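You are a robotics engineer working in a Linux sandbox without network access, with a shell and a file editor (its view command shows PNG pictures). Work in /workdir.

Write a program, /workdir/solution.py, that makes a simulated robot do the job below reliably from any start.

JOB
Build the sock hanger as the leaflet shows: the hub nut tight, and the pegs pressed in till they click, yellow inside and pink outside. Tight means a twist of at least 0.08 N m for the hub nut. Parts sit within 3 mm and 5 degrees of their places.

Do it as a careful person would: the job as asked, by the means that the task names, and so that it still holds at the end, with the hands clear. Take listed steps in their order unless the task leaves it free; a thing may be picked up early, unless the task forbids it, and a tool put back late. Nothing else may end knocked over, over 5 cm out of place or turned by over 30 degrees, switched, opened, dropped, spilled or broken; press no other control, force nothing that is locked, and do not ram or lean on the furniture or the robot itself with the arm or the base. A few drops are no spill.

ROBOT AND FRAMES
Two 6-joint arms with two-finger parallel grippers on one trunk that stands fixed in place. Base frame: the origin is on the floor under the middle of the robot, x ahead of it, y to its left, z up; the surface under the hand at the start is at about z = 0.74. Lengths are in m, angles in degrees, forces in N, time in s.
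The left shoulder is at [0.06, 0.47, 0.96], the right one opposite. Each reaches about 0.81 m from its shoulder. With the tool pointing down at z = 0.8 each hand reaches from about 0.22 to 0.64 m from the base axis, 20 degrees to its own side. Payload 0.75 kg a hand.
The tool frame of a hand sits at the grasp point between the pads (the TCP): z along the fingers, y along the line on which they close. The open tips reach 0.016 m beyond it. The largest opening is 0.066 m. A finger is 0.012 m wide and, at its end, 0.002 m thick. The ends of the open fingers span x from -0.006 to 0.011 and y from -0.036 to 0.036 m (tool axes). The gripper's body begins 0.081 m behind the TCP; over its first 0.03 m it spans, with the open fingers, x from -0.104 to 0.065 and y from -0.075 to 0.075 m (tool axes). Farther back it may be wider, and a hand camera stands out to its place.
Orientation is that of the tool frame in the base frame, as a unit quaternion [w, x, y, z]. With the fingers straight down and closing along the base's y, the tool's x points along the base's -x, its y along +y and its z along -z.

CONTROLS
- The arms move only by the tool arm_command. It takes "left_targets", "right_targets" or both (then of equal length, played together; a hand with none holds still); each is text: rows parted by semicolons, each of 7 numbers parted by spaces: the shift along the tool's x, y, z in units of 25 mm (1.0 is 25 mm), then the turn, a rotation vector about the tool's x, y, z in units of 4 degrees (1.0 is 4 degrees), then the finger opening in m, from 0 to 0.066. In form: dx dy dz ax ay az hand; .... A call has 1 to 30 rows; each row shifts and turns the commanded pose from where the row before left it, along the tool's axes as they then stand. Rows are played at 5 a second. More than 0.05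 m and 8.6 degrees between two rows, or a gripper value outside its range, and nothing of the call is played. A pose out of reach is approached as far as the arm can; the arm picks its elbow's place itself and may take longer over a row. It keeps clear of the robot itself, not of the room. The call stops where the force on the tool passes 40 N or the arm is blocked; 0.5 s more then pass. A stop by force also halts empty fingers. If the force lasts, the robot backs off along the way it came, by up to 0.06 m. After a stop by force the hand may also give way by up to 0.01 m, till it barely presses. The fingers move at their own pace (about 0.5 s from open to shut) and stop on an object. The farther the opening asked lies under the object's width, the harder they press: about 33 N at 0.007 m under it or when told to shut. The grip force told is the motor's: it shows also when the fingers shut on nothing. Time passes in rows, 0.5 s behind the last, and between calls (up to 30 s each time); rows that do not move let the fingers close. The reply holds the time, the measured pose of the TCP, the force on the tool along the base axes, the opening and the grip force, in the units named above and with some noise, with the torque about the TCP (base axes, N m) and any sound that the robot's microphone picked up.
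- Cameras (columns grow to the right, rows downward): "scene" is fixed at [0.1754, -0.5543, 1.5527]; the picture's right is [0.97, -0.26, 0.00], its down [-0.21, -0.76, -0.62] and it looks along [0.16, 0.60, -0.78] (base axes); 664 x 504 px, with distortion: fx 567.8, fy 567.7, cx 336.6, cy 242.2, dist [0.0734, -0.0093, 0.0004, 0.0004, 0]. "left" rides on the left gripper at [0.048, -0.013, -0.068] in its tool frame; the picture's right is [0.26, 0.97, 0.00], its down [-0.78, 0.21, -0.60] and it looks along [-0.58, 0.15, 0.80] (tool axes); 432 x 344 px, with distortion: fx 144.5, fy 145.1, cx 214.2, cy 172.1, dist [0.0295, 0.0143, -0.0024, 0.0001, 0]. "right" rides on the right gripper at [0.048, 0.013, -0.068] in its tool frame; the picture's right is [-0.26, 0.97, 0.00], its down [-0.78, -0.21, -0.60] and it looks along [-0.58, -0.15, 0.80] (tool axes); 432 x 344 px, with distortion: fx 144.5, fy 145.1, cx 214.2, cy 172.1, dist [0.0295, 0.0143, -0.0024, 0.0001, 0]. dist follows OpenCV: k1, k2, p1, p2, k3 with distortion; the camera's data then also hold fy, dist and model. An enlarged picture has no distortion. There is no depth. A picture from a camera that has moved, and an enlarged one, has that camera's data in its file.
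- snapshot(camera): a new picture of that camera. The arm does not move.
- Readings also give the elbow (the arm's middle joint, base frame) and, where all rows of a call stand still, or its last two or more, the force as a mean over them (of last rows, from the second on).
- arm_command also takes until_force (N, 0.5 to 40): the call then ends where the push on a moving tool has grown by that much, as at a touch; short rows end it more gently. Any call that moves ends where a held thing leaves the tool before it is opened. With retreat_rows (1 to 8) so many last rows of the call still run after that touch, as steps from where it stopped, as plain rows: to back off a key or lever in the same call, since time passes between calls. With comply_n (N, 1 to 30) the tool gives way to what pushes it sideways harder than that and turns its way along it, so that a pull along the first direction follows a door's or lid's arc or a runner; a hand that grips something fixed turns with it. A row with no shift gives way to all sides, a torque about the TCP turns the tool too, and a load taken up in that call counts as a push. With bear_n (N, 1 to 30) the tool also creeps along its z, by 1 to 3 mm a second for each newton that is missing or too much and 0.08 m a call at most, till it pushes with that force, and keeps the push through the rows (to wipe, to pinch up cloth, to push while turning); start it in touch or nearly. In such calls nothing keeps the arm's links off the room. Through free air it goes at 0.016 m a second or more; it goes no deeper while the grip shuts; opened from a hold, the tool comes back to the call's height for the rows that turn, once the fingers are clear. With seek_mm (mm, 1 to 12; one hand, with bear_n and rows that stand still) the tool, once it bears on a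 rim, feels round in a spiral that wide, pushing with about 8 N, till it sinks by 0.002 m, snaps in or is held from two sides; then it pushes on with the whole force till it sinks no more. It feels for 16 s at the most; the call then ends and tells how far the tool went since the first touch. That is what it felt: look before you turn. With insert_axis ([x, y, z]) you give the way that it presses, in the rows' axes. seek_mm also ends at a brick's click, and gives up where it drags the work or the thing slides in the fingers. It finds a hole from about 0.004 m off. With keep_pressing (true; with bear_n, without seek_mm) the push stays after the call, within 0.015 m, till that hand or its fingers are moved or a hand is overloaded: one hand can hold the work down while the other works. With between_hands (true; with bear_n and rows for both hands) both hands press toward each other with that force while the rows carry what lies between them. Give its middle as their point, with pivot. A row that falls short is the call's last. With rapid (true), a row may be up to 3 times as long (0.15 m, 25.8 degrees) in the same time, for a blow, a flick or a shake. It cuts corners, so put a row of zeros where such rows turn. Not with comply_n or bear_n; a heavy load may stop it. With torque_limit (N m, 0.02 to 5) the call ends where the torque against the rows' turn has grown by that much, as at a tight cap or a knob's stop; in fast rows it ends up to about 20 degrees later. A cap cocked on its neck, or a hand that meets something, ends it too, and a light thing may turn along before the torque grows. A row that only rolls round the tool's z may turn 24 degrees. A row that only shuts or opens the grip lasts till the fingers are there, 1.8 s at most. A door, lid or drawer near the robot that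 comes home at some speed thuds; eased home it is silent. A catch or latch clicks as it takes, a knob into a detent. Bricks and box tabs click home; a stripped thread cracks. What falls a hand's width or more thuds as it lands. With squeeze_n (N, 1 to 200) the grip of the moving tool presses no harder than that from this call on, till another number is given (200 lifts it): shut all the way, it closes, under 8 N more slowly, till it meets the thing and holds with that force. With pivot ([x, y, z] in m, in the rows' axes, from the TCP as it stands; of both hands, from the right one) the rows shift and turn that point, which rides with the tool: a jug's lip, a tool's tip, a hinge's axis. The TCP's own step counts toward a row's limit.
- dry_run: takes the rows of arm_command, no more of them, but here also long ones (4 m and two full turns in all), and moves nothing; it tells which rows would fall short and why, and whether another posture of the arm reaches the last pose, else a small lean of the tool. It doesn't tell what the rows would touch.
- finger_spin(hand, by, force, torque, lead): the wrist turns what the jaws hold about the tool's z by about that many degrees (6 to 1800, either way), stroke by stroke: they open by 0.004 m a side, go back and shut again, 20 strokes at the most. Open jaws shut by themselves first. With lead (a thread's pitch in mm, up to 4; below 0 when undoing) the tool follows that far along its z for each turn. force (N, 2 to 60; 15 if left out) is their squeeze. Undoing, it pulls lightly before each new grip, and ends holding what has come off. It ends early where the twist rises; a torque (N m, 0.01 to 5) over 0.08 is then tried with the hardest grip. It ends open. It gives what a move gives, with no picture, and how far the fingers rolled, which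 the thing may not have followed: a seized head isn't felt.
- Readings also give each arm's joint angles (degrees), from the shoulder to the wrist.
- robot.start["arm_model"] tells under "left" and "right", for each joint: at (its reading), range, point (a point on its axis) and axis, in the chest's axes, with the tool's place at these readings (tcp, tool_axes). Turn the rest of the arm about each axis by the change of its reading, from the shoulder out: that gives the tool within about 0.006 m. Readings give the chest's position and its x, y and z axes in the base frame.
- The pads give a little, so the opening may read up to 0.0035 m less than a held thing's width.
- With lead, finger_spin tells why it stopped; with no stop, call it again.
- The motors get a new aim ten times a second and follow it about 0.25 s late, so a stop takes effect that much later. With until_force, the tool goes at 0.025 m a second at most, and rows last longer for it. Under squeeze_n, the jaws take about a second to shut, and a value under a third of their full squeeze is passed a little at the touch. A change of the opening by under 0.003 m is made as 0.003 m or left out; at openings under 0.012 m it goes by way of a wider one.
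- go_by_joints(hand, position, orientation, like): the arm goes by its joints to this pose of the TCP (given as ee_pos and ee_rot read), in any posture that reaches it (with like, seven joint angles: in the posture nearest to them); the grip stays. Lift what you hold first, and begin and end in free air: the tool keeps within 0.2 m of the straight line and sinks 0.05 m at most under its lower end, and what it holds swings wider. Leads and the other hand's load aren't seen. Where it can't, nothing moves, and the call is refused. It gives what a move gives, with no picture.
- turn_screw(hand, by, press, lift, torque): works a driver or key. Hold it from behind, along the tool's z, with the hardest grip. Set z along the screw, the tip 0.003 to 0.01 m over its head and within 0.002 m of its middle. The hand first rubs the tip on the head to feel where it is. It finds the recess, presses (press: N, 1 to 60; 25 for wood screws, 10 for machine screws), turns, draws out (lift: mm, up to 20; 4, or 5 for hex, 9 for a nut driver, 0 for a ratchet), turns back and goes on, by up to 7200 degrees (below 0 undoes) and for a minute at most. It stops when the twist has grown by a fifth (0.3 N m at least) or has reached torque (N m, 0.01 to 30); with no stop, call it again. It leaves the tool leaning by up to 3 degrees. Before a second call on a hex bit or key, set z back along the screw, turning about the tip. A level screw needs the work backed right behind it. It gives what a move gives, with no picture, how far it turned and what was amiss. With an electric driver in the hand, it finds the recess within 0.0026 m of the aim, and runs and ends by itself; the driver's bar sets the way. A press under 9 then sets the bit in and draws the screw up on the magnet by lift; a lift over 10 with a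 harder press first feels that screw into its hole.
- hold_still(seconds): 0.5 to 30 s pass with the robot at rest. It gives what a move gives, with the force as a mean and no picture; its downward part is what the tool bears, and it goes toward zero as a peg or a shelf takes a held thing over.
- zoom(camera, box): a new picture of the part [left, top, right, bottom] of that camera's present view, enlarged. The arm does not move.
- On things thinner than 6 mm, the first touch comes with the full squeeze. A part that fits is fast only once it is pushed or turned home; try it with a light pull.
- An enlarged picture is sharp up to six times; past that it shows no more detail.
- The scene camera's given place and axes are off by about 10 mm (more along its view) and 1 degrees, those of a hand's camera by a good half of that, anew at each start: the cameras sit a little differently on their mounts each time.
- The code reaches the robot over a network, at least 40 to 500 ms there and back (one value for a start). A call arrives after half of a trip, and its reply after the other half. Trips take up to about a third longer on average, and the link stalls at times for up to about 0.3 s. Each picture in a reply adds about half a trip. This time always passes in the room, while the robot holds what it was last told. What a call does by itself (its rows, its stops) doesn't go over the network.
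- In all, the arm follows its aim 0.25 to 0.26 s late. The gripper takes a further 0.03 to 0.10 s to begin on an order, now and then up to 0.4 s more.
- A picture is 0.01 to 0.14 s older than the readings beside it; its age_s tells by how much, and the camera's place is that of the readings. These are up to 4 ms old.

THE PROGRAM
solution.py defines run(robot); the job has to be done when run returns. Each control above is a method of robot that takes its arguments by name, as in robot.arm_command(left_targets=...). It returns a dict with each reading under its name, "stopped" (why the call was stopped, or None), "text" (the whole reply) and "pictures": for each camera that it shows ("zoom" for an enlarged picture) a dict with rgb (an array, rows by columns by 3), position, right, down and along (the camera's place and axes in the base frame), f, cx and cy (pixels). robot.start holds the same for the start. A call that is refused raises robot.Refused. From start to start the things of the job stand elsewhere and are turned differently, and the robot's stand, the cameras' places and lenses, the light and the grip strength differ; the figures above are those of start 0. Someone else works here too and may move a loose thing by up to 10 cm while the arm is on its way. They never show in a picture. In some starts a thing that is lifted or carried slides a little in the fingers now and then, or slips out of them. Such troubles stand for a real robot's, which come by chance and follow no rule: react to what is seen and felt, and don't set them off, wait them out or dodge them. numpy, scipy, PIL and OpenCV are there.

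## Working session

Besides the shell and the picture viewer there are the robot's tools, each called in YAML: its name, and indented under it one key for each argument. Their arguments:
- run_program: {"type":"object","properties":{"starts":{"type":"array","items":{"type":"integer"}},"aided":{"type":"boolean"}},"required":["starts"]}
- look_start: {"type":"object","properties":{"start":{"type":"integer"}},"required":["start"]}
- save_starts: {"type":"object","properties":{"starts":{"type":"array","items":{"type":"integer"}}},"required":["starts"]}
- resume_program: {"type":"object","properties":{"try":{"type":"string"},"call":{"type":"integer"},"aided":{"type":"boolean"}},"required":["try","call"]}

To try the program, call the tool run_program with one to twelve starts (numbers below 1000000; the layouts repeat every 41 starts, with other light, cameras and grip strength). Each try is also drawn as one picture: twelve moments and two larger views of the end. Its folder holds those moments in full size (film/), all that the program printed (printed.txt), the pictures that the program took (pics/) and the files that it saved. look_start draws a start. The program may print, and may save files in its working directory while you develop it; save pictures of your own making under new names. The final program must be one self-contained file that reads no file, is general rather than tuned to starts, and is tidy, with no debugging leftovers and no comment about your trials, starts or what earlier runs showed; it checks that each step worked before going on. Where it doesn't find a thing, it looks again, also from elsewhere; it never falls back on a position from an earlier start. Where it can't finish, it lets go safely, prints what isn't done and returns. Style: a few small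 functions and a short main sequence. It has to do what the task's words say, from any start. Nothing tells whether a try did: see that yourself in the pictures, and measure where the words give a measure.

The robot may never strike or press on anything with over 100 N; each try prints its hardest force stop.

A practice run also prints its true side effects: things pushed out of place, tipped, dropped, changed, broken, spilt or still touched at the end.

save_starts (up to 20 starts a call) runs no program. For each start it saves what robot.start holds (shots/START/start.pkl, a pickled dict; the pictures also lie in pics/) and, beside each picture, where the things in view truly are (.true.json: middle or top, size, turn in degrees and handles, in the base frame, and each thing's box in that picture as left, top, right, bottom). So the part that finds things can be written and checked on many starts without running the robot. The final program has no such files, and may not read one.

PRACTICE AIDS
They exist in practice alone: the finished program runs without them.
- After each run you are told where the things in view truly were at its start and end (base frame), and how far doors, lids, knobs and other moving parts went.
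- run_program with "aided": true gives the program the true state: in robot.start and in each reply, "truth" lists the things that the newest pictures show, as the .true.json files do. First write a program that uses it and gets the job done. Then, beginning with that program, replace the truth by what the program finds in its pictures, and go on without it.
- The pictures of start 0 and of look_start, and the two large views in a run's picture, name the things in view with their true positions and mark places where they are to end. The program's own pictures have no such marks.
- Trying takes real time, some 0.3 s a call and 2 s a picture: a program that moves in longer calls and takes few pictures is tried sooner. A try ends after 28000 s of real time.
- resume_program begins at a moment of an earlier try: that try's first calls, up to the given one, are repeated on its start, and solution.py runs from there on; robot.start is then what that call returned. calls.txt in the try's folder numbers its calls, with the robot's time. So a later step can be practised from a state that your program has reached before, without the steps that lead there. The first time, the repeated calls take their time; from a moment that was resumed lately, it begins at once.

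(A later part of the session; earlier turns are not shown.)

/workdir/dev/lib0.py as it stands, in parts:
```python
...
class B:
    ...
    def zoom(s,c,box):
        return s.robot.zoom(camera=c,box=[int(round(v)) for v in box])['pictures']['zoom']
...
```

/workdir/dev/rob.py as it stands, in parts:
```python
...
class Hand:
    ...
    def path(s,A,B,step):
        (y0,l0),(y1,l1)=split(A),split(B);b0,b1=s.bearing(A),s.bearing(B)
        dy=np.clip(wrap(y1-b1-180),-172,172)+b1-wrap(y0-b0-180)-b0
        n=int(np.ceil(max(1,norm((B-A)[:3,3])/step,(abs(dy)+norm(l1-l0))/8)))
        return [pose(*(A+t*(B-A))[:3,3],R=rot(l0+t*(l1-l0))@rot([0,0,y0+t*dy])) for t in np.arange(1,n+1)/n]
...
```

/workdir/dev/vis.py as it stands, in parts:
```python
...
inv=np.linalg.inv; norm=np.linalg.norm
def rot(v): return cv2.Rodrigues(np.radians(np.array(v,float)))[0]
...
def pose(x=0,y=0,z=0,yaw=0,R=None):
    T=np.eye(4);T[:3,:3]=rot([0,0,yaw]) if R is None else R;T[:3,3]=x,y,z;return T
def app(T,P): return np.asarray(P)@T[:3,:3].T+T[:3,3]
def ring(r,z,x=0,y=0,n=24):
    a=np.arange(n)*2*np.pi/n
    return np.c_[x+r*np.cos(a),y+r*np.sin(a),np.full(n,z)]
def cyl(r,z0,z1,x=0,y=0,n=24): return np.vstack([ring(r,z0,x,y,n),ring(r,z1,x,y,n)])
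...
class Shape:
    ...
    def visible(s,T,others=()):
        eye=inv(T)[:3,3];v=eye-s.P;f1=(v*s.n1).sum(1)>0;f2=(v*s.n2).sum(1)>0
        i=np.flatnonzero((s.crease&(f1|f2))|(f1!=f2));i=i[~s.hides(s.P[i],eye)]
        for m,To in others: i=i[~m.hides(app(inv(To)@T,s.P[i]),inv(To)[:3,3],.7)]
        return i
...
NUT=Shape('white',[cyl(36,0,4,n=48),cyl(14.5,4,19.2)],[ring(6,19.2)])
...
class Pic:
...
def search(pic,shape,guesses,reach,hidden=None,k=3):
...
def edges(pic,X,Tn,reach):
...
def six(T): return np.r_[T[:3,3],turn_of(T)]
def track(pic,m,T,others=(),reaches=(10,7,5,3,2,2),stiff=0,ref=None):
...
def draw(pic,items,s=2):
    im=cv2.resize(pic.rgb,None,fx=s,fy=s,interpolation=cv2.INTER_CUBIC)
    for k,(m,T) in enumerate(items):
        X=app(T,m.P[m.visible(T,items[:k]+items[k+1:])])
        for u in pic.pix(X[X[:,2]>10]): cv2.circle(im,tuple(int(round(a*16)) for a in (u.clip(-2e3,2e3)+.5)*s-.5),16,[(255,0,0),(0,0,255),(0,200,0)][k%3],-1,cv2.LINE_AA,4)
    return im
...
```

```bash
cd /workdir; ls runs/016_start16 runs/016_start16/pics | head -80; tail -40 runs/016_start16/printed.txt; tail -20 runs/016_start16/calls.txt; echo; cat runs/017_start16/printed.txt | cut -c1-400 | head -40
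```

```text
runs/016_start16:
calls.txt
f00.jpg
f01.jpg
film
film.png
pics
printed.txt
solution.py
state.pkl

runs/016_start16/pics:
238_zoom.json
238_zoom.png
241_zoom.json
241_zoom.png
243_scene.json
243_scene.png
244_left.json
244_left.png
246_zoom.json
246_zoom.png
248_zoom.json
248_zoom.png
250_zoom.json
250_zoom.png
256_zoom.json
256_zoom.png
258_zoom.json
258_zoom.png
260_zoom.json
260_zoom.png
264_zoom.json
264_zoom.png
272_zoom.json
272_zoom.png
274_zoom.json
274_zoom.png
276_zoom.json
276_zoom.png
280_zoom.json
280_zoom.png
283_zoom.json
283_zoom.png
285_zoom.json
285_zoom.png
290_zoom.json
290_zoom.png
292_zoom.json
292_zoom.png
297_zoom.json
297_zoom.png
305_zoom.json
305_zoom.png
307_zoom.json
307_zoom.png
309_zoom.json
309_zoom.png
311_zoom.json
311_zoom.png
 seen [ 2.21  1.24 -0.63 -0.14  0.12 -0.26] 0.85
   land 1 [ 1.92 -0.63 -1.  ]
 seen [ 0.4  -0.91  0.47 -0.18  0.16 -0.12] 0.91
   land 1 [-0.43 -0.57 -2.37]
 at [-0.59  0.38  2.49 -0.11  0.13  0.06]
 gripped 399.9 at [459.41 107.97 753.29] yaw 107.3 [5.93 2.24] F [0.6 0.1 4.4] M [-0.06 -0.01  0.03] gap 0.0109 29.2
 lifted 402.2 at [453.55 114.   789.  ] yaw 107.5 [7.57 3.9 ] F [-0.4 -0.2 -3. ] M [-0.04 -0.09  0.07] gap 0.0109 29.6
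 in hand [ 0.05 -0.03 -2.89 -0.02 -1.    0.11] 0.93
  rel [ 6.26  4.13 44.82  0.15 -2.25 -0.05] 0.90 0.80 held [-38.05  -0.07  -5.9    0.    -0.86   0.27]
   land 1 [2.59 1.72 3.92]
  rel [-1.16  2.01 24.29 -0.02  0.9  -0.17] 0.89 0.82 held [-38.42  -0.13  -4.94   0.    -0.09   0.2 ]
   land 3 [ 0.09 -0.19 -1.18]
  rel [ 0.8   0.66 13.79 -0.13 -0.48 -0.18] 0.94 0.80 held [-38.34  -0.1   -5.07  -0.01  -0.14   0.14]
   land 6 [-0.15  0.66 -2.26]
  rel [-0.62  0.23 11.32  0.01 -0.29  0.13] 0.92 0.79 held [-38.28  -0.02  -5.38  -0.01  -0.41   0.05]
 down 439.7 at [457.85 110.49 754.78] yaw 107.8 [-0.12 -0.55] F [-0.5  0.8  2.1] M [ 0.06  0.04 -0.07] gap 0.0109 29.4
  rel [ 0.    0.05  8.63  0.4  -0.52  0.06] 0.93 0.77 held [-38.13   0.    -5.62   0.    -0.62   0.06]
 down 442.4 at [457.55 110.09 746.38] yaw 107.8 [-0.12 -0.55] F [-0.8  1.7  5.2] M [ 0.22  0.18 -0.01] gap 0.0109 29.3
  rel [ 0.15 -0.17  0.08  0.74 -0.73  0.23] 0.95 0.85 held [-38.09   0.02  -5.68  -0.01  -1.02  -0.05]
FINAL [-0.51 -0.36  0.09 -0.27  0.49  0.37] 0.8530927835051546 0.8689320388349514
[([0.451, 0.222, 0.755], -14.0), ([0.52, 0.156, 0.748], -15.0), ([0.462, 0.096, 0.748], -74.0), ([0.381, 0.117, 0.748], -134.0), ([0.359, 0.197, 0.748], 165.0), ([0.497, 0.236, 0.748], 45.0), ([0.418, 0.256, 0.748], 104.0)]
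 seen [10.83 -0.28  7.36  0.43  1.23 -8.  ] 0.83
   land 1 [ 3.01 -0.62  0.24]
 seen [ 1.29 -1.41 -2.63  0.38  0.93 -0.  ] 0.66
   land 1 [ 0.2   0.23 -0.12]
 at [-0.2   0.3  -0.22  0.09 -0.06  0.03]
 gripped 463.6 at [305.05  11.27 752.5 ] yaw 110.2 [-0.04  0.02] F [-0.9  3.3  4.4] M [-0.15  0.11  0.01] gap 0.0297 29.2
 lifted 465.9 at [302.19  18.16 789.16] yaw 110.4 [2.11 0.9 ] F [ 0.8 -1.8 -3.4] M [-0.05 -0.08  0.04] gap 0.0297 29.2
 in hand [ 0.04  0.62 -0.76  0.37  3.32  0.1 ] 0.63
  rel [-7.1   5.39 67.24  0.22  2.36 -0.26] 0.65 0.74 held [ 0.23  0.75 -9.16  0.4   3.32  0.1 ] hub [439.09 173.25 742.12  -0.63   1.63  76.86]
   land 3 [ 0.2  -0.13  0.87]
  rel [-1.07  1.52 36.42 -0.05 -0.32  0.04] 0.75 0.75 held [ 0.19  0.74 -9.6   0.32  3.14  0.11] hub [439.04 173.95 741.09  -0.91   1.56  76.92]
   land 6 [-0.13  0.66 -0.67]
  rel [ 0.16  0.67 34.12  0.06  0.22 -0.24] 0.77 0.76 held [ 0.12  0.7  -9.66  0.37  3.16  0.1 ] hub [439.05 174.22 741.24  -0.63   1.6   76.94]
down 502.3 at [440.04 174.86 782.58] yaw 140.9 [0.67 2.78] F [-0.6  0.9  3.8] M [ 0.02  0.13 -0.02] gap 0.0297 28.4
  rel [ 1.15  1.19 33.06  0.42  1.09 -0.2 ] 0.73 0.72 held [ 0.09  0.88 -9.76  0.77  3.2   0.09] hub [439.8  174.01 739.77   0.13   1.77  76.78]
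down 504.6 at [440.7  174.54 780.47] yaw 140.9 [0.6  2.56] F [1.4 0.4 5.4] M [ 0.18 -0.11 -0.02] gap 0.0297 29.4
  rel [ 2.58  1.34 31.55 -0.54  1.82 -0.21] 0.74 0.65 held [ 0.14  0.57 -9.39 -0.01  3.82  0.12] hub [441.91 173.11 739.51  -0.01   1.86  76.81]
down 507.1 at [440.26 173.82 779.35] yaw 140.8 [0.52 2.34] F [-1.7  1.7  8.2] M [ 0.21 -0.02 -0.01] gap 0.0297 29.1
  rel [ 2.17  1.41 31.38 -0.99  2.04 -0.47] 0.77 0.58 held [ 0.08  0.37 -9.41 -0.57  3.93  0.14] hub [441.52 172.87 738.54  -0.08   1.65  76.97]
248 466.3 s zoom
249 469.4 s arm_command
250 469.8 s zoom
251 473.5 s arm_command
252 476.7 s arm_command
253 480.0 s arm_command
254 480.4 s zoom
255 484.1 s arm_command
256 487.4 s arm_command
257 490.6 s arm_command
258 493.7 s arm_command
259 496.8 s arm_command
260 499.9 s arm_command
261 500.4 s zoom
262 502.3 s arm_command
263 502.7 s zoom
264 504.6 s arm_command
265 505.1 s zoom
266 507.1 s arm_command
267 507.4 s zoom

   >> ['the left tool went since the first touch: [-0.0034, -0.0027, -0.0008]']
seek 526.4 at [437.26 170.84 778.4 ] yaw 140.9 [0.26 1.61] F [2.6 0.2 9.7] M [ 0.01 -0.05 -0.06] gap 0.0297 28.5
  rel [-1.48  2.48 29.7  -2.47  0.64] 0.73 0.49 held [ 0.47  0.6  -8.59] hub [438.32 171.29 740.07   0.39   1.55  77.07]
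['fingers rolled: 152.0', 'strokes: 4', 'stopped: the grip shut on nothing']
spin 602.9 at [441.7  169.   769.44] yaw -4.1 [1.64 2.83] F [-1.5  1.9  1.4] M [ 0.01  0.02 -0.01] gap 0.0 5.4
  rel [ -0.11 -12.81  24.45  19.23  -2.96] 0.29 0.29 held [-2.26  0.65 -6.17] hub [425.53 172.95 739.6    1.92   2.35  77.19]
[([0.428, 0.222, 0.755], -13.0), ([0.499, 0.159, 0.748], -11.0), ([0.451, 0.099, 0.748], -63.0), ([0.367, 0.109, 0.748], -124.0), ([0.339, 0.201, 0.748], 159.0), ([0.482, 0.227, 0.748], 35.0), ([0.406, 0.257, 0.748], 93.0)]
['fingers rolled: 0.0', 'strokes: 0', 'stopped: the jaws are shut, and hold nothing']
spin 606.9 at [441.8  168.9  769.34] yaw -4.1 [1.64 2.83] F [-1.8  2.3 -0.1] M [ 0.03  0.   -0.01] gap 0.0 5.4
  rel [  8.96 -17.59  26.52  31.7   -1.76] 0.34 0.29 held [-5.51  2.95 -3.44] hub [416.54 166.73 740.4    4.4    0.29  83.4 ]
[([0.428, 0.222, 0.755], -13.0), ([0.499, 0.159, 0.748], -11.0), ([0.451, 0.099, 0.748], -63.0), ([0.367, 0.109, 0.748], -124.0), ([0.339, 0.201, 0.748], 159.0), ([0.482, 0.227, 0.748], 35.0), ([0.406, 0.257, 0.748], 93.0)]
['fingers rolled: 0.0', 'strokes: 0', 'stopped: the jaws are shut, and hold nothing']
spin 610.8 at [441.8  168.8  769.24] yaw -4.1 [1.64 2.83] F [-0.9  1.7  0.8] M [0.   0.02 0.02] gap 0.0 5.4
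  rel [ 4.47 -8.99 28.47 36.68 -2.08] 0.42 0.27 held [-7.29  2.24 -0.52] hub [421.   167.57 742.53   4.76   8.3   81.84]
[([0.428, 0.222, 0.755], -13.0), ([0.499, 0.159, 0.748], -11.0), ([0.451, 0.099, 0.748], -63.0), ([0.367, 0.109, 0.748], -124.0), ([0.339, 0.201, 0.748], 159.0), ([0.482, 0.227, 0.748], 35.0), ([0.406, 0.257, 0.748], 93.0)]
['fingers rolled: 0.0', 'strokes: 0', 'stopped: the jaws are shut, and hold nothing']
spin 614.6 at [441.9  168.8  769.14] yaw -4.1 [1.64 2.83] F [-1.7  1.7  1.4] M [-0.02 -0.03 -0.02] gap 0.0 4.7
  rel [  4.38 -10.48  31.5   35.66  -1.29] 0.56 0.31 held [-7.16  2.27 -0.25] hub [418.79 168.91 740.09   6.59   7.99  80.39]
[([0.429, 0.222, 0.755], -13.0), ([0.499, 0.159, 0.748], -11.0), ([0.451, 0.099, 0.748], -63.0), ([0.367, 0.109, 0.748], -124.0), ([0.339, 0.201, 0.748], 159.0), ([0.482, 0.227, 0.748], 35.0), ([0.407, 0.257, 0.748], 93.0)]
['fingers rolled: 0.0', 'strokes: 0', 'stopped: the jaws are shut, and hold nothing']
spin 618.4 at [442.   168.7  769.14] yaw -4.1 [1.64 2.83] F [-1.6  0.9  1.9] M [ 0.01 -0.03  0.02] gap 0.0 5.3
  rel [  4.53 -12.88  33.34  39.13   1.39] 0.52 0.28 held [-7.25  2.14 -0.16] hub [418.28 170.58 737.46   5.81   2.99  79.42]
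[([0.429, 0.222, 0.755], -13.0), ([0.499, 0.159, 0.748], -11.0), ([0.451, 0.099, 0.748], -63.0), ([0.367, 0.109, 0.748], -124.0), ([0.339, 0.201, 0.748], 159.0), ([0.482, 0.227, 0.748], 35.0), ([0.407, 0.257, 0.748], 93.0)]
```

View /workdir/start0/pics/000_scene.png

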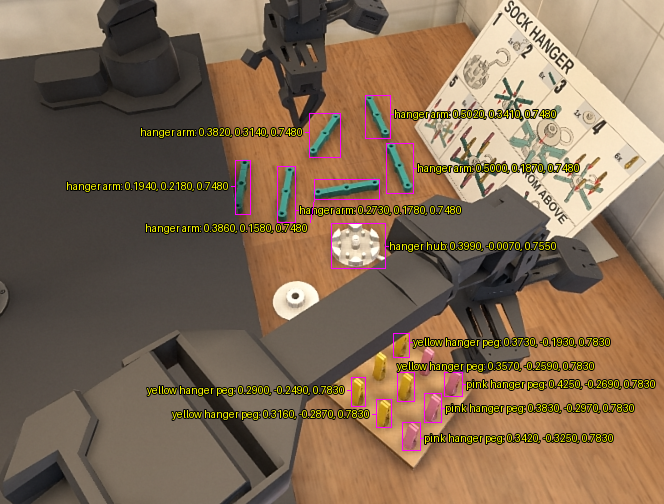

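```bash
cd /workdir; cat dev/view.py | head -30; cat dev/trk.py | head -70; ls runs/016_start16/pics/*.png | wc -l; python -c "
import cv2,numpy as np,glob
fs=sorted(glob.glob('runs/016_start16/pics/*zoom.png'))
print([(f[-12:],cv2.imread(f).shape) for f in fs])
o=[cv2.resize(cv2.imread(f),(648,516)) for f in fs[-9:-3]]
cv2.imwrite('dev/a.png',np.vstack([np.hstack(o[:3]),np.hstack(o[3:])]))"
```

```text
import sys,pickle,cv2,numpy as np
def sheet(ims,path,cols=3,scale=1.5,names=None):
    out=[]
    for k,i in enumerate(ims):
        i=cv2.resize(np.ascontiguousarray(i),(int(432*scale),int(344*scale)),interpolation=cv2.INTER_CUBIC)
        if names: cv2.putText(i,str(names[k]),(5,20),0,.6,(0,0,255),2)
        out.append(i)
    while len(out)%cols: out.append(np.zeros_like(out[0]))
    cv2.imwrite(path,np.vstack([np.hstack(out[i:i+cols]) for i in range(0,len(out),cols)])[:,:,::-1])
import numpy as np, cv2, pickle
from scipy.spatial import ConvexHull
from scipy.spatial.transform import Rotation as Rot
np.set_printoptions(precision=4,suppress=True,linewidth=200)
MM=.001
def pose(R=np.eye(3),p=(0,0,0)):
    T=np.eye(4);T[:3,:3]=R;T[:3,3]=p;return T
def rotv(v): return cv2.Rodrigues(np.array(v,float))[0]
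def rotz(a): return rotv([0,0,np.radians(a)])
def app(T,P): return np.asarray(P)@T[:3,:3].T+T[:3,3]
inv=np.linalg.inv
def ring(r,z,x=0,y=0,n=24):
    a=np.arange(n)*2*np.pi/n
    return np.c_[x+r*np.cos(a),y+r*np.sin(a),np.full(n,z)]
def cyl(r,z0,z1,x=0,y=0): return np.vstack([ring(r,z0,x,y),ring(r,z1,x,y)])
def prism(poly,z0,z1): return np.array([(x,y,z) for x,y in poly for z in(z0,z1)])
def camT(p): 
    R=Rot.from_matrix(np.c_[p['right'],p['down'],p['along']]).as_matrix()
    return pose(R,p['position'])
class Model:
    """convex solids and flat loops, mm"""
    def __init__(s,solids,loops=(),step=1.5):
        s.planes=[];E=[]
        for k,V in enumerate(solids):
            V=np.array(V,float);H=ConvexHull(V);s.planes.append(np.unique(H.equations.round(5),axis=0))
            for i,(tri,nb) in enumerate(zip(H.simplices,H.neighbors)):
                for j in range(3):
                    n1,n2=H.equations[i,:3],H.equations[nb[j],:3]
                    if nb[j]>i and n1@n2<.9999: E.append((*V[np.delete(tri,j)],n1,n2,k))
        for L in loops:
            for a,b in zip(L,np.roll(L,1,0)): E.append((a,b,np.array([0,0,1.]),np.array([0,0,1.]),-1))
        rows=[]
        for a,b,n1,n2,k in E:
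            l=np.linalg.norm(b-a);n=max(1,int(round(l/step)))
            for t in(np.arange(n)+.5)/n: rows.append([*(a+t*(b-a)),*((b-a)/l),*n1,*n2,k])
        D=np.array(rows);keep=np.ones(len(D),bool)
        for k,pl in enumerate(s.planes):
            keep&=~(((D[:,:3]@pl[:,:3].T+pl[:,3]).max(1)<.05)&(D[:,12]!=k)&(D[:,12]>=0))
        D=D[keep];s.P=D[:,:3]*MM;s.T=D[:,3:6];s.n1=D[:,6:9];s.n2=D[:,9:12];s.k=D[:,12]
        s.crease=((s.n1*s.n2).sum(1)<.8)|(s.k<0)
    def hides(s,P,eye,margin=-.15):
        P=P/MM;d=eye/MM-P;hit=np.zeros(len(P),bool)
        for pl in s.planes:
            h=P@pl[:,:3].T+pl[:,3]-margin;r=d@pl[:,:3].T;t=-h/np.where(np.abs(r)<1e-9,1e-9,r)
            hit|=np.where(r<0,t,0).max(1).clip(0)<np.where(r>=0,t,1).min(1).clip(None,1)
        return hit
    def visible(s,T,others=()):
        eye=inv(T)[:3,3];v=eye-s.P;f1=(v*s.n1).sum(1)>0;f2=(v*s.n2).sum(1)>0
        i=np.flatnonzero((s.crease&(f1|f2))|(f1!=f2));i=i[~s.hides(s.P[i],eye)]
        for m,To in others: i=i[~m.hides(app(inv(To)@T,s.P[i]),inv(To)[:3,3],.7)]
        return i
def pix(p,X): return np.c_[p['cx']+p['f']*X[:,0]/X[:,2],p['cy']+p['f']*X[:,1]/X[:,2]]
def prep(p):
    if 'im' not in p: p['im']=cv2.GaussianBlur(p['rgb'].astype(np.float32),(0,0),.7)
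    return p['im']
def edges(p,X,Tn,reach):
    im=prep(p);u=pix(p,X);t=pix(p,X+Tn*1e-4)-u;t/=np.linalg.norm(t,axis=1)[:,None]+1e-12;n=np.c_[-t[:,1],t[:,0]]
    o=np.arange(-np.ceil(reach)-2,np.ceil(reach)+2.1,.5);prof=0
    for w in(-1,0,1):
        g=(u[:,None]+w*t[:,None]+o[None,:,None]*n[:,None]).astype(np.float32)
        prof=prof+cv2.remap(im,g[...,0],g[...,1],cv2.INTER_LINEAR,borderMode=cv2.BORDER_REPLICATE)/3
    G=np.linalg.norm(prof[:,2:]-prof[:,:-2],axis=2);o=o[2:-2]
    a,c,b=G[:,:-2],G[:,1:-1],G[:,2:];peak=(c>a)&(c>=b)&(c>4)
    sc=np.where(peak,np.sqrt(np.minimum(c,60))*np.exp(-.5*(o/reach)**2*1.5),0);j=sc.argmax(1);r=np.arange(len(u))
    a,c,b=a[r,j],c[r,j],b[r,j];off=o[j]+.25*(a-b)/np.minimum(a-2*c+b,-1e-6)
    H,W=im.shape[:2];ins=(u>2).all(1)&(u[:,0]<W-3)&(u[:,1]<H-3)&(X[:,2]>.01)
    return u,n,np.where(sc[r,j]>0,off,0),np.where(ins&(sc[r,j]>0),np.minimum(c,30)/30,0),ins
def track(p,m,T,others=(),reaches=(12,8,5,3,2,2),prior=None):
    T=T.copy()
    for reach in reaches:
24
[('238_zoom.png', (343, 432, 3)), ('241_zoom.png', (343, 432, 3)), ('246_zoom.png', (343, 432, 3)), ('248_zoom.png', (343, 432, 3)), ('250_zoom.png', (343, 432, 3)), ('256_zoom.png', (343, 432, 3)), ('258_zoom.png', (343, 432, 3)), ('260_zoom.png', (343, 432, 3)), ('264_zoom.png', (343, 432, 3)), ('272_zoom.png', (343, 432, 3)), ('274_zoom.png', (343, 432, 3)), ('276_zoom.png', (343, 432, 3)), ('280_zoom.png', (343, 432, 3)), ('283_zoom.png', (343, 432, 3)), ('285_zoom.png', (343, 432, 3)), ('290_zoom.png', (343, 432, 3)), ('292_zoom.png', (343, 432, 3)), ('297_zoom.png', (343, 432, 3)), ('305_zoom.png', (343, 432, 3)), ('307_zoom.png', (343, 432, 3)), ('309_zoom.png', (343, 432, 3)), ('311_zoom.png', (343, 432, 3))]
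```

View /workdir/dev/a.png

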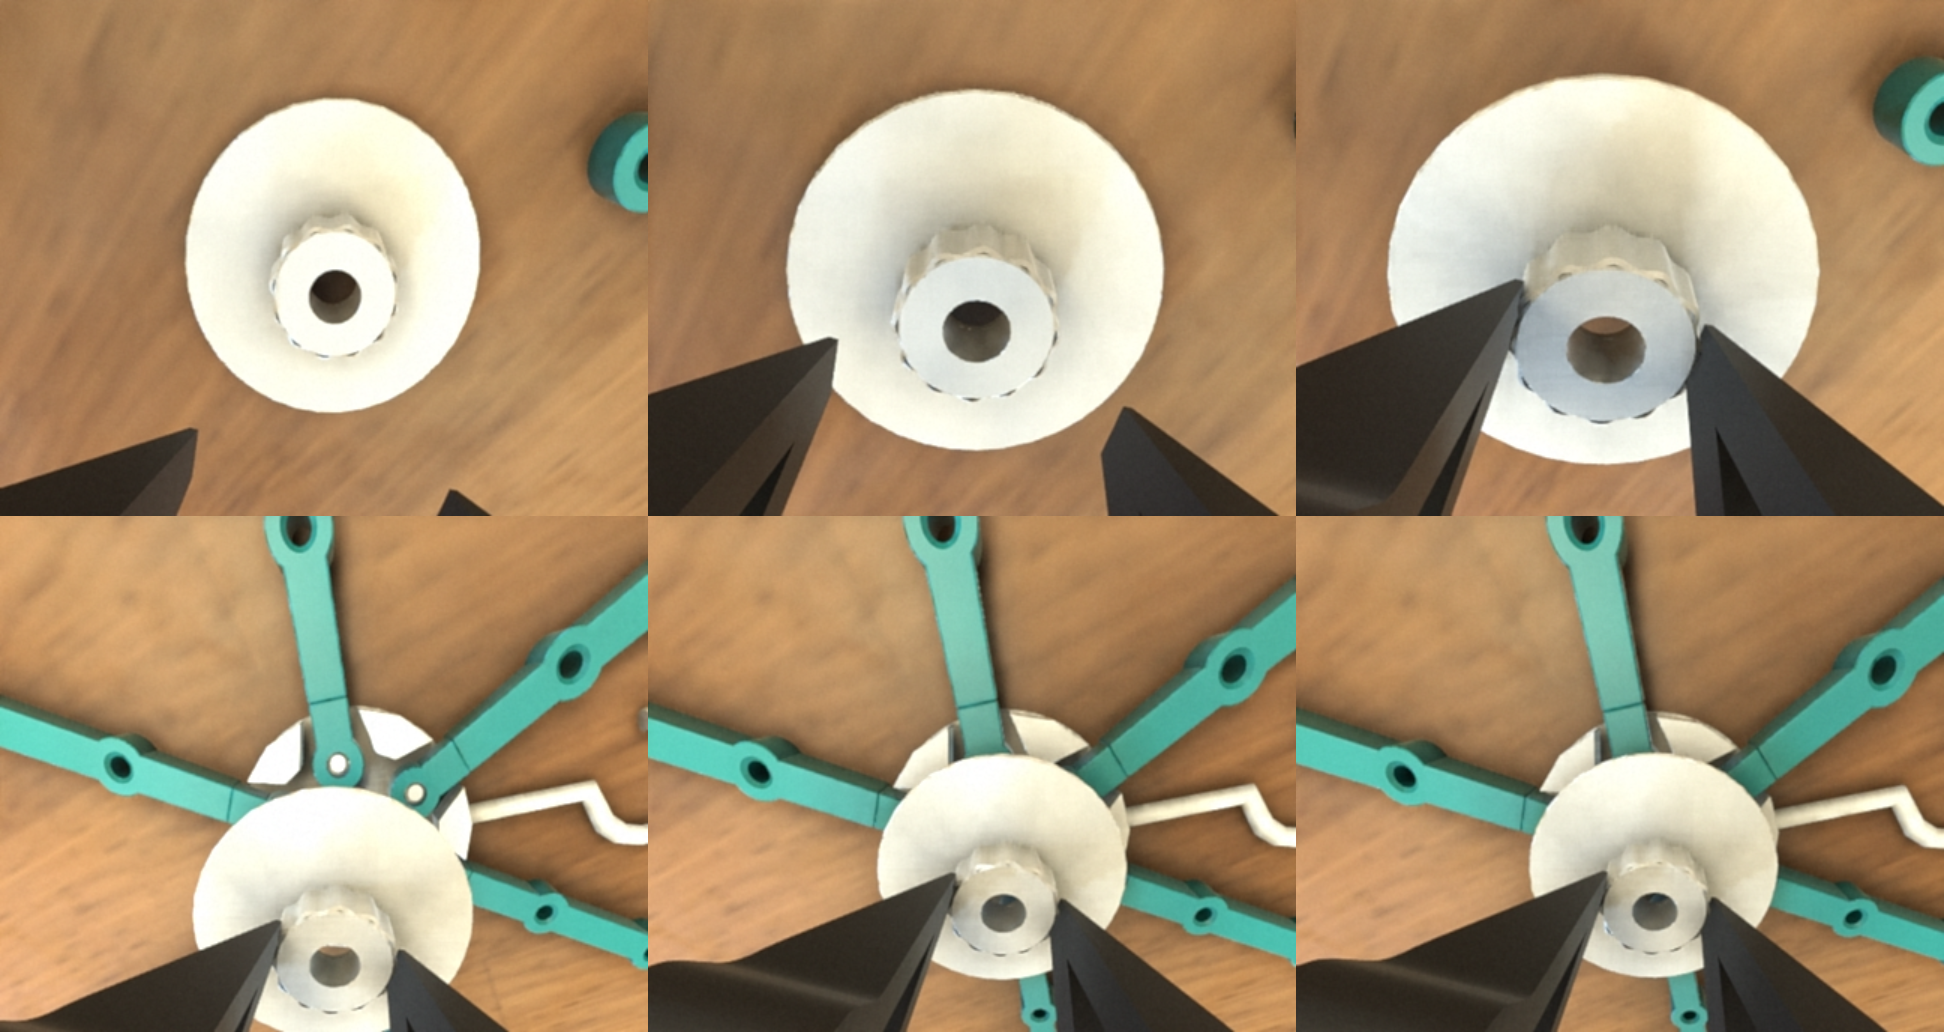

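```bash
cd /workdir; sed -n 70,140p dev/trk.py; cat runs/016_start16/pics/285_zoom.json; ls shots | head -50 | tr '\n' ' '; cat shots/25/pics/*left*true.json | head -c 1500
```

```text
    for reach in reaches:
        i=m.visible(T,others);X=app(T,m.P[i]);u,n,off,w0,ins=edges(p,X,m.T[i]@T[:3,:3].T,reach);tgt=((u*n).sum(1)+off)
        for it in range(4):
            X=app(T,m.P[i]);r=tgt-(pix(p,X)*n).sum(1);w=w0/(1+(r/(reach*.25))**2)**(2 if it else 1)
            g=p['f']/X[:,2:]*np.c_[n,-(n*X[:,:2]).sum(1)/X[:,2]];J=np.c_[g,np.cross(X-T[:3,3],g)]
            A=J.T@(J*w[:,None]);d=np.linalg.solve(A+np.diag([1e6]*3+[1e3]*3)*reach/2,J.T@(w*r))
            T=pose(rotv(d[3:])@T[:3,:3],T[:3,3]+d[:3])
    return T,float(((np.abs(r)<1)&(w0>0)).sum()/max(1,ins.sum()))
def draw(p,items,s=2):
    im=cv2.resize(p['rgb'],None,fx=s,fy=s,interpolation=cv2.INTER_CUBIC)
    for k,(m,T) in enumerate(items):
        X=app(T,m.P[m.visible(T,items[:k]+items[k+1:])])
        for u in pix(p,X[X[:,2]>.01]): cv2.circle(im,tuple(int(round(a*16)) for a in (u+.5)*s-.5),16,[(255,0,0),(0,0,255),(0,200,0)][k%3],-1,cv2.LINE_AA,4)
    return im
def hub_model(td=4,rp=3.3,Rp=28,zp=15,ch=.8,zw=16,Ro=42,xo=40,yo=13,xi=31,yi=4,rpost=8,zpost=16,rt=5.5,zt=31,step=1.5):
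    S=[cyl(43,0,td),cyl(rpost,td,zpost),cyl(rt,zpost,zt-1)]
    for k in range(6):
        S.append(cyl(rp,td,zp-ch,Rp)@rotz(60*k).T)
        S.append(prism([(Ro,0),(xo,yo),(xi,yi),(xi,-yi),(xo,-yo)],td,zw)@rotz(60*k+30).T)
    return Model(S,step=step)
def arm_model(L=110,M=52,r0=9,r1=8,w=5.5,zs=4,xs=20,rh0=4,rh1=4.5,H=16,step=1.5):
    S=[cyl(r0,zs,H),cyl(r1,0,H,M),cyl(r1,0,H,L),prism([(0,w),(0,-w),(xs+1,w),(xs+1,-w)],zs,H),prism([(xs,w),(xs,-w),(L,w),(L,-w)],0,H)]
    return Model(S,[ring(rh0,H),ring(rh1,H,M),ring(rh1,H,L)],step)
from scipy.optimize import least_squares
def seed(p,T,P,U,w=3):
    def mk(x): return pose(rotv(x[3:])@T[:3,:3],T[:3,3]+x[:3])
    r=least_squares(lambda x:np.r_[(pix(p,app(mk(x),np.array(P)*MM))-U).ravel(),w*x[3:]*10],np.zeros(6));return mk(r.x),np.abs(r.fun).max()
def fitdims(make,par,views,free,rounds=(5,4,3,3,2,2,2,1.5)):
    """views: list of [pic,T]"""
    from scipy.spatial import cKDTree
    par=dict(par)
    for reach in rounds:
        m=make(**par,step=1.);dm=[make(**{**par,k:par[k]+.02},step=.25) for k in free];rows=[];rs=[];ws=[]
        D=[]
        for q in dm:
            tr=cKDTree(np.c_[q.P/MM,np.abs(q.T)*2]);j=tr.query(np.c_[m.P/MM,np.abs(m.T)*2])[1];d=q.P[j]-m.P;d-=(d*q.T[j]).sum(1)[:,None]*q.T[j]
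            d[np.linalg.norm(d,axis=1)>.06*MM]=0;D.append(d/.02)
        for v,(p,T) in enumerate(views):
            i=m.visible(T);X=app(T,m.P[i]);u,n,off,w0,ins=edges(p,X,m.T[i]@T[:3,:3].T,reach)
            dark=cv2.dilate((prep(p).max(2)<85).astype(np.uint8)*cv2.morphologyEx((prep(p).max(2)<85).astype(np.uint8),cv2.MORPH_OPEN,np.ones((15,15),np.uint8)),np.ones((5,5),np.uint8)) if make.__name__!='finger_model' else np.zeros(p['rgb'].shape[:2])
            uu=np.clip(u.round().astype(int),0,[p['rgb'].shape[1]-1,p['rgb'].shape[0]-1])
            if make.__name__ in('hub_model','nut_model'): w0=w0*(1-dark[uu[:,1],uu[:,0]])
            g=p['f']/X[:,2:]*np.c_[n,-(n*X[:,:2]).sum(1)/X[:,2]];J=np.zeros((len(i),len(free)+6*len(views)))
            for k,d in enumerate(D): J[:,k]=(g*(d[i]@T[:3,:3].T)).sum(1)
            J[:,len(free)+6*v:len(free)+6*v+6]=np.c_[g*MM,np.cross(X-T[:3,3],g)*.01];rows.append(J);rs.append(off);ws.append(w0)
        J=np.vstack(rows);r=np.concatenate(rs);w0=np.concatenate(ws);d=np.zeros(J.shape[1])
        for it in range(8):
            e=r-J@d;w=w0/(1+(e/(reach*.3))**2)**(2 if it>2 else 1);d=np.linalg.solve(J.T@(J*w[:,None])+np.eye(len(d))*1.,J.T@(w*r))
        for k,n_ in enumerate(free): par[n_]+=d[k]
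        for v,vw in enumerate(views):
            x=d[len(free)+6*v:][:6];vw[1]=pose(rotv(x[3:]*.01)@vw[1][:3,:3],vw[1][:3,3]+x[:3]*MM)
    print({k:round(float(v),2) for k,v in par.items()},'inl',(np.abs(e)<.7)[w0>0].mean().round(2),np.median(np.abs(e)[w0>0]).round(2))
    return par
def peg_model(w=6,hc=4,x0=8,z1=30,x1=6,z2=46,x2=7.5,x3=4,H=64,step=1.5):
    pr=[(hc,x0),(z1,x1),(z2,x2),(H,x3)]
    S=[cyl(9,0,hc)]+[[(sx*x,sy*w,z) for z,x in pr[k:k+2] for sx in(1,-1) for sy in(1,-1)] for k in range(3)]
    return Model(S,step=step)
def nut_model(R=36,t=3,r=14,H=18,rh=6,step=1.5):
    return Model([np.vstack([ring(R,0,n=40),ring(R,t,n=40)]),cyl(r,t,H)],[ring(rh,H)],step)
def finger_model(xf=8,xb=-3,t=2,sf=.3,sb=.3,so=.3,zt=16,step=1.5):
    S=[]
    for s in(1,-1):
        S.append([(x,s*(33+y),zt-d) for d in(0,25) for x in(xf+sf*d,xb-sb*d) for y in(0,t+so*d)])
    return Model(S,step=step)
def peg_model(w=6,rc=8,hc=4,x0=8,z1=30,x1=6,z2=46,x2=7.5,x3=4,H=64,step=1.5):
    pr=[(hc,x0),(z1,x1),(z2,x2),(H,x3)]
    S=[cyl(rc,0,hc)]+[[(sx*x,sy*w,z) for z,x in pr[k:k+2] for sx in(1,-1) for sy in(1,-1)] for k in range(3)]
    return Model(S,step=step)
def finger_solids(g,xf=4.9,t=2,sf=.3,sb=.3,so=.3,sf2=0,L=30):
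    return [[(x,s*(g/2+y),-d) for d in(0,L) for y,e in((0,0),(t+so*d,sf2*d)) for x in(xf+sf*d+e,-xf-sb*d)] for s in(1,-1)]
def finger_solids(g,xf=4.9,t=2,sf=.3,sb=.3,so=.3,sfo=0.3,si=0,sib=0,L=30):
{"position": [0.2783, 0.0435, 0.8628], "right": [0.8145, 0.5788, 0.0397], "down": [0.4484, -0.6714, 0.59], "along": [0.3681, -0.4628, -0.8064], "f": 431.1, "cx": 222.3, "cy": 296.2, "age_s": 0.044}0 1 10 11 12 13 14 15 16 17 18 19 2 20 21 22 23 24 25 26 27 28 29 3 30 31 32 33 34 35 36 37 38 39 4 5 6 7 8 9 {"time_s": 0.0, "things": [{"name": "hanger hub", "centre": [0.607, 0.241, 0.755], "size": [0.086, 0.181, 0.032], "yaw": -17.0, "tilt": 0, "foot_top_z": [0.739, 0.771], "box": [179, 167, 228, 201]}, {"name": "hanger arm", "centre": [0.334, 0.437, 0.748], "size": [0.127, 0.018, 0.016], "yaw": -87.0, "tilt": 0, "foot_top_z": [0.74, 0.756], "box": [288, 113, 344, 138]}, {"name": "hanger arm", "centre": [0.45, 0.542, 0.748], "size": [0.127, 0.018, 0.016], "yaw": -48.0, "tilt": 0, "foot_top_z": [0.74, 0.756], "box": [295, 167, 349, 186]}, {"name": "hanger arm", "centre": [0.668, 0.445, 0.748], "size": [0.127, 0.018, 0.016], "yaw": 71.0, "tilt": 0, "foot_top_z": [0.74, 0.756], "box": [239, 205, 264, 224]}, {"name": "hanger arm", "centre": [0.5, 0.252, 0.748], "size": [0.127, 0.018, 0.016], "yaw": -98.0, "tilt": 0, "foot_top_z": [0.74, 0.756], "box": [198, 148, 239, 172]}, {"name": "hanger arm", "centre": [0.412, 0.335, 0.748], "size": [0.127, 0.018, 0.016], "yaw": -79.0, "tilt": 0, "foot_top_z": [0.74, 0.756], "box": [236, 134, 286, 150]}, {"name": "hanger arm", "centre": [0.576, 0.424, 0.748], "size": [0.127, 0.018, 0.016], "yaw": 110.0, "tilt": 0, "foot_top_z": [0.74, 0.756], "box": [241, 192, 260, 199]}, {"name": "yellow hanger peg", "centre": [0.525, -0.146, 0.783], "size": [0.018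, 0.018, 0.074], "yaw": 18.0, "tilt": 0, "foot_top_z": [0.746, 0.82], "box": [23, 115, 64, 131]}, {"name": "pink hanger peg", "centre": [0.553, -0.234, 0.783], "size": [0.018, 0.018, 0.074], "yaw": 18.
```

```bash
cd /workdir; cat > dev/fd.py <<'E'
import sys,json;sys.path.insert(0,'dev')
from vis import *
from scipy.spatial import cKDTree
def load(f):
    p=json.load(open(f+'.json'));p['rgb']=cv2.imread(f+'.png')[:,:,::-1].copy();return Pic(p)
def fitdims(make,par,views,free,rounds=(5,4,3,3,2,2,2,1.5)):
    par=dict(par)
    for reach in rounds:
        m=make(**par,step=1.);D=[]
        for k in free:
            q=make(**{**par,k:par[k]+.02},step=.25)
            j=cKDTree(np.c_[q.P,np.abs(q.T)*2]).query(np.c_[m.P,np.abs(m.T)*2])[1];d=q.P[j]-m.P;d-=(d*q.T[j]).sum(1)[:,None]*q.T[j]
            d[norm(d,axis=1)>.06]=0;D.append(d/.02)
        rows=[];rs=[];ws=[]
        for v,(p,T) in enumerate(views):
            i=m.visible(T);X=app(T,m.P[i]);u,n,off,w0,ins=edges(p,X,m.T[i]@T[:3,:3].T,reach)
            dark=cv2.dilate(cv2.morphologyEx(p.mask['dark'].astype(np.uint8),cv2.MORPH_OPEN,np.ones((15,15),np.uint8)),np.ones((13,13),np.uint8))
            uu=np.clip(u.round().astype(int),0,[p.rgb.shape[1]-1,p.rgb.shape[0]-1]);w0=w0*(1-dark[uu[:,1],uu[:,0]])
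            g=p.f/X[:,2:]*np.c_[n,-(n*X[:,:2]).sum(1)/X[:,2]]@T[:3,:3];J=np.zeros((len(i),len(free)+6*len(views)))
            for k,d in enumerate(D): J[:,k]=(g*d[i]).sum(1)
            J[:,len(free)+6*v:len(free)+6*v+6]=np.c_[g,np.radians(np.cross(m.P[i],g))];rows.append(J);rs.append(off);ws.append(w0)
        J=np.vstack(rows);r=np.concatenate(rs);w0=np.concatenate(ws);d=np.zeros(J.shape[1])
        for it in range(8):
            e=r-J@d;w=w0/(1+(e/(reach*.3))**2)**(2 if it>2 else 1);d=np.linalg.solve(J.T@(J*w[:,None])+np.eye(len(d))*1.,J.T@(w*r))
        for k,n_ in enumerate(free): par[n_]+=d[k]
        for v,vw in enumerate(views):
            x=d[len(free)+6*v:][:6];vw[1]=vw[1]@pose(*x[:3],R=rot(x[3:]))
    print({k:round(float(v),2) for k,v in par.items()},'inl',(np.abs(e)<.7)[w0>0].mean().round(2),np.median(np.abs(e)[w0>0]).round(2))
    return par
E
cat > dev/n1.py <<'E'
from fd import *
def nut(R=36,t=3,r=14,H=19,rh=6,step=1.5): return Shape('white',[cyl(R,0,t,n=48),cyl(r-.5,t,H-.3)],[ring(rh,H),ring(r,H),ring(rh,0)],step)
def nut(R=36,t=3,r=14,H=19,rh=6,step=1.5): return Shape('white',[cyl(R,0,t,n=48)],[ring(rh,H),ring(r,H)],step)
V=[]
for n in(285,290,292):
    p=load(f'runs/016_start16/pics/{n}_zoom')
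    g=inv(p.T)@pose(305,11,743+(40 if n==292 else 0));G=[]
    for k in(.9,1,1.1): T=g.copy();T[:3,3]*=k;G.append(T)
    T,q=max((track(p,NUT,T,stiff=[0,0,0,0,0,100]) for _,T in search(p,NUT,G,30)),key=lambda e:e[1]);print(six(p.T@T),q);V.append([p,T])
par=fitdims(nut,dict(R=36,t=3,r=14,H=19,rh=6),V,['t','r','H','rh'])
for p,T in V: print(six(p.T@T))
cv2.imwrite('dev/a.png',np.hstack([draw(p,[(nut(**par),T)]) for p,T in V[:2]])[:,:,::-1])
E
cd /workdir; PYTHONPATH=dev python dev/n1.py
```

```text
Traceback (most recent call last):
  File "/workdir/dev/n1.py", line 1, in <module>
    from fd import *
  File "/workdir/dev/fd.py", line 2, in <module>
    from vis import *
  File "/workdir/dev/vis.py", line 1, in <module>
    import numpy as np, cv2, pickle
ModuleNotFoundError: No module named 'cv2'
```

View /workdir/dev/a.png

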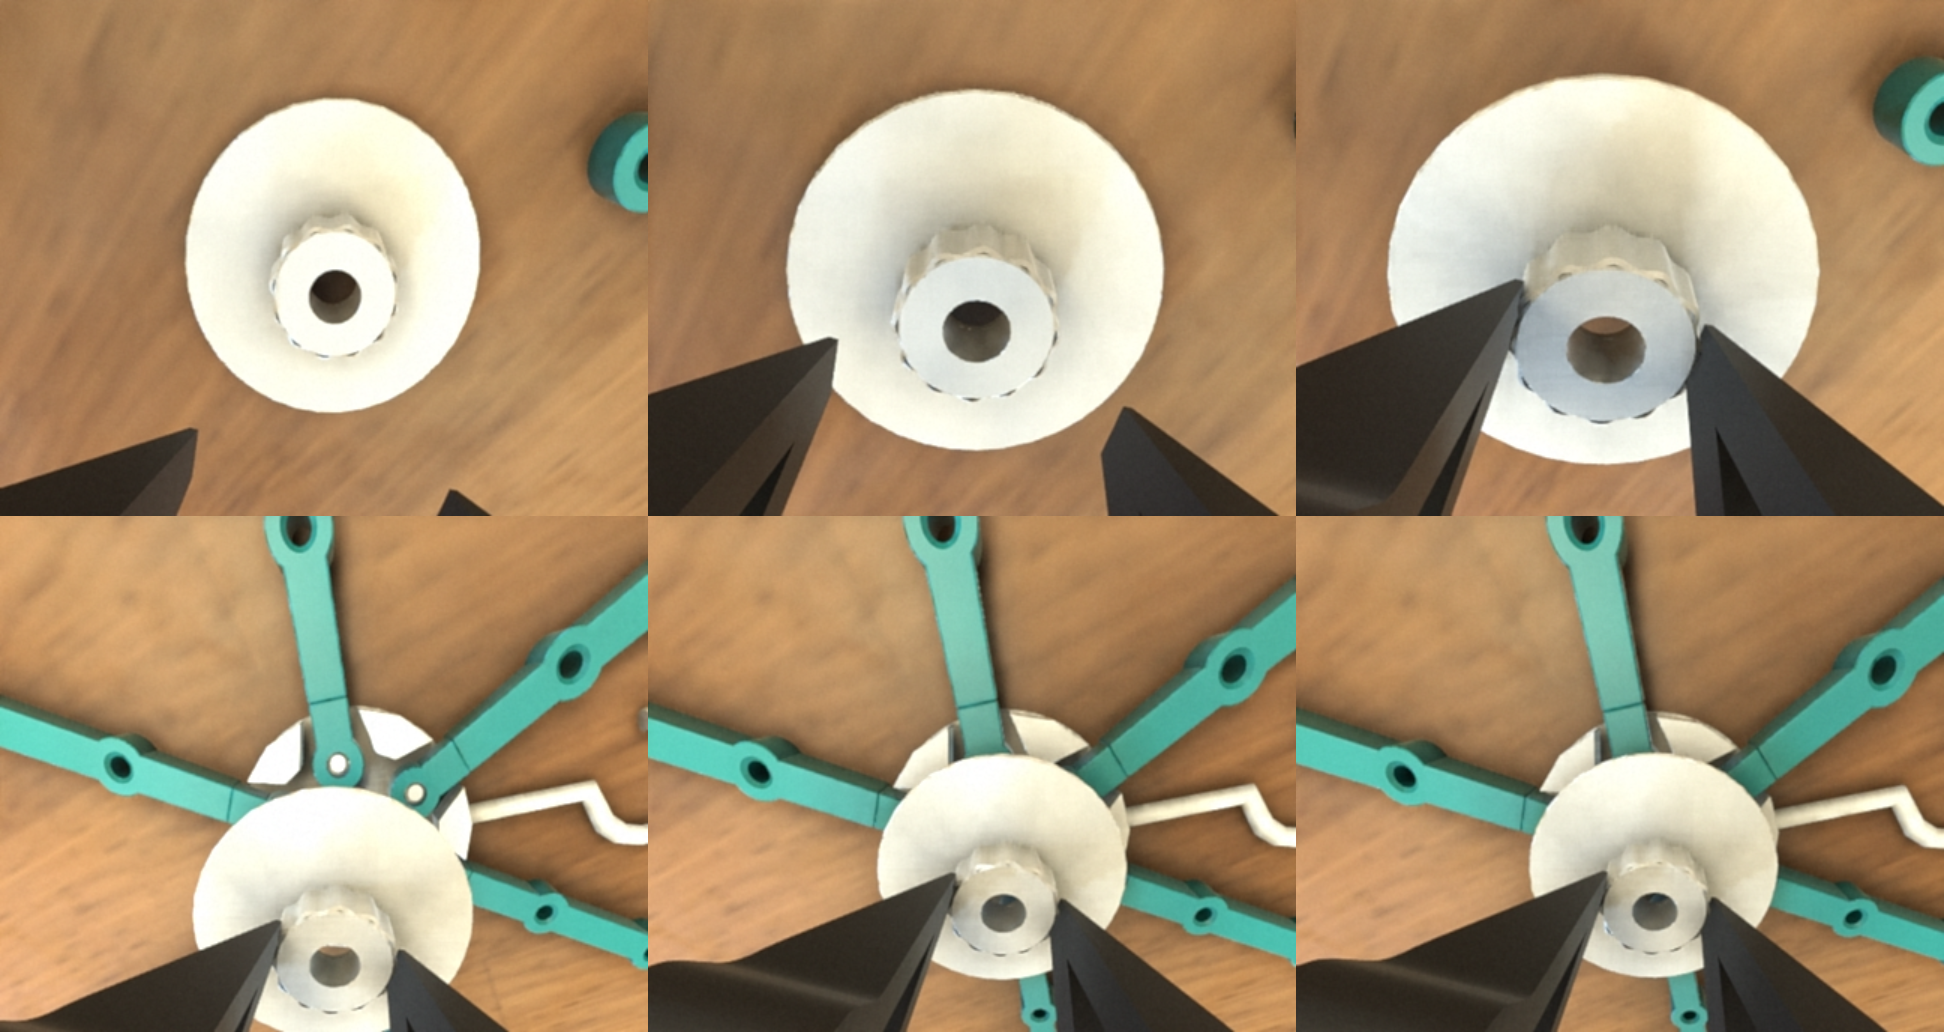

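```bash
cd /workdir; python dev/n1.py
```

```text
[311.     3.7  740.62   0.14  -1.7    0.  ] 0.7019867549668874
[311.3    9.1  755.81  -4.22   0.82  -0.  ] 0.24503311258278146
[293.99  39.33 795.     0.    -0.    -0.  ] 0.0
{'R': 36.0, 't': 0.2, 'r': 13.66, 'H': 14.02, 'rh': 6.09} inl 0.76 0.21
[310.84   3.73 744.85   0.69  -1.17   0.03]
[310.84   9.41 759.32  -5.54   0.49  -1.01]
[293.99  39.33 795.     0.    -0.    -0.  ]
```

```bash
cd /workdir; cat > dev/n1.py <<'E'
from fd import *
def nut(R=36,t=3,r=14,H=19,rh=6,step=1.5): return Shape('white',[cyl(R,-t,0,n=48)],[ring(rh,H),ring(r,H)],step)
V=[]
N=nut(H=15)
for n in(285,290,292,305):
    p=load(f'runs/016_start16/pics/{n}_zoom')
    m=cv2.morphologyEx((p.rgb.min(2)>150).astype(np.uint8),cv2.MORPH_OPEN,np.ones((9,9),np.uint8));k,l,st,c=cv2.connectedComponentsWithStats(m);j=1+st[1:,4].argmax()
    u=np.array([st[j,0]+st[j,2]/2,st[j,1]+st[j,2]*.47]);d=72*p.f/st[j,2]
    best=[]
    for du in(-10,0,10):
      for k in(.95,1,1.05):
        T=inv(p.T)@pose();T[:3,3]=np.r_[(u+[0,du]-p.c)/p.f,1]*d*k
        best.append(track(p,N,T,stiff=[0,0,0,0,0,100],reaches=(20,14,10,7,5,3,2,2)))
    T,q=max(best,key=lambda e:e[1]);print(six(p.T@T),q);V.append([p,T])
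par=fitdims(nut,dict(R=36,t=3,r=14,H=15,rh=6),V,['r','H','rh'])
for p,T in V: print(six(p.T@T))
o=[draw(p,[(nut(**par),T)]) for p,T in V]
cv2.imwrite('dev/a.png',np.vstack([np.hstack(o[:2]),np.hstack(o[2:])])[:,:,::-1])
E
python dev/n1.py
```

```text
[310.83   3.69 744.96   0.67  -1.37   0.  ] 0.7578125
[305.41  10.34 780.98   0.59  -1.49   0.  ] 0.62109375
[449.5  161.6  808.74  -0.82  -2.15   0.  ] 0.7136563876651982
[446.53 170.19 775.4    0.87   0.13   0.  ] 0.74609375
{'R': 36.0, 't': 3.0, 'r': 13.79, 'H': 14.56, 'rh': 5.81} inl 0.77 0.28
[310.85   3.71 744.97   0.58  -1.26   0.41]
[305.33  10.36 781.62   1.27  -0.76   0.78]
[449.49 161.59 809.51  -1.85  -3.15  -0.1 ]
[446.56 170.21 775.81   1.11   0.86  -0.27]
```

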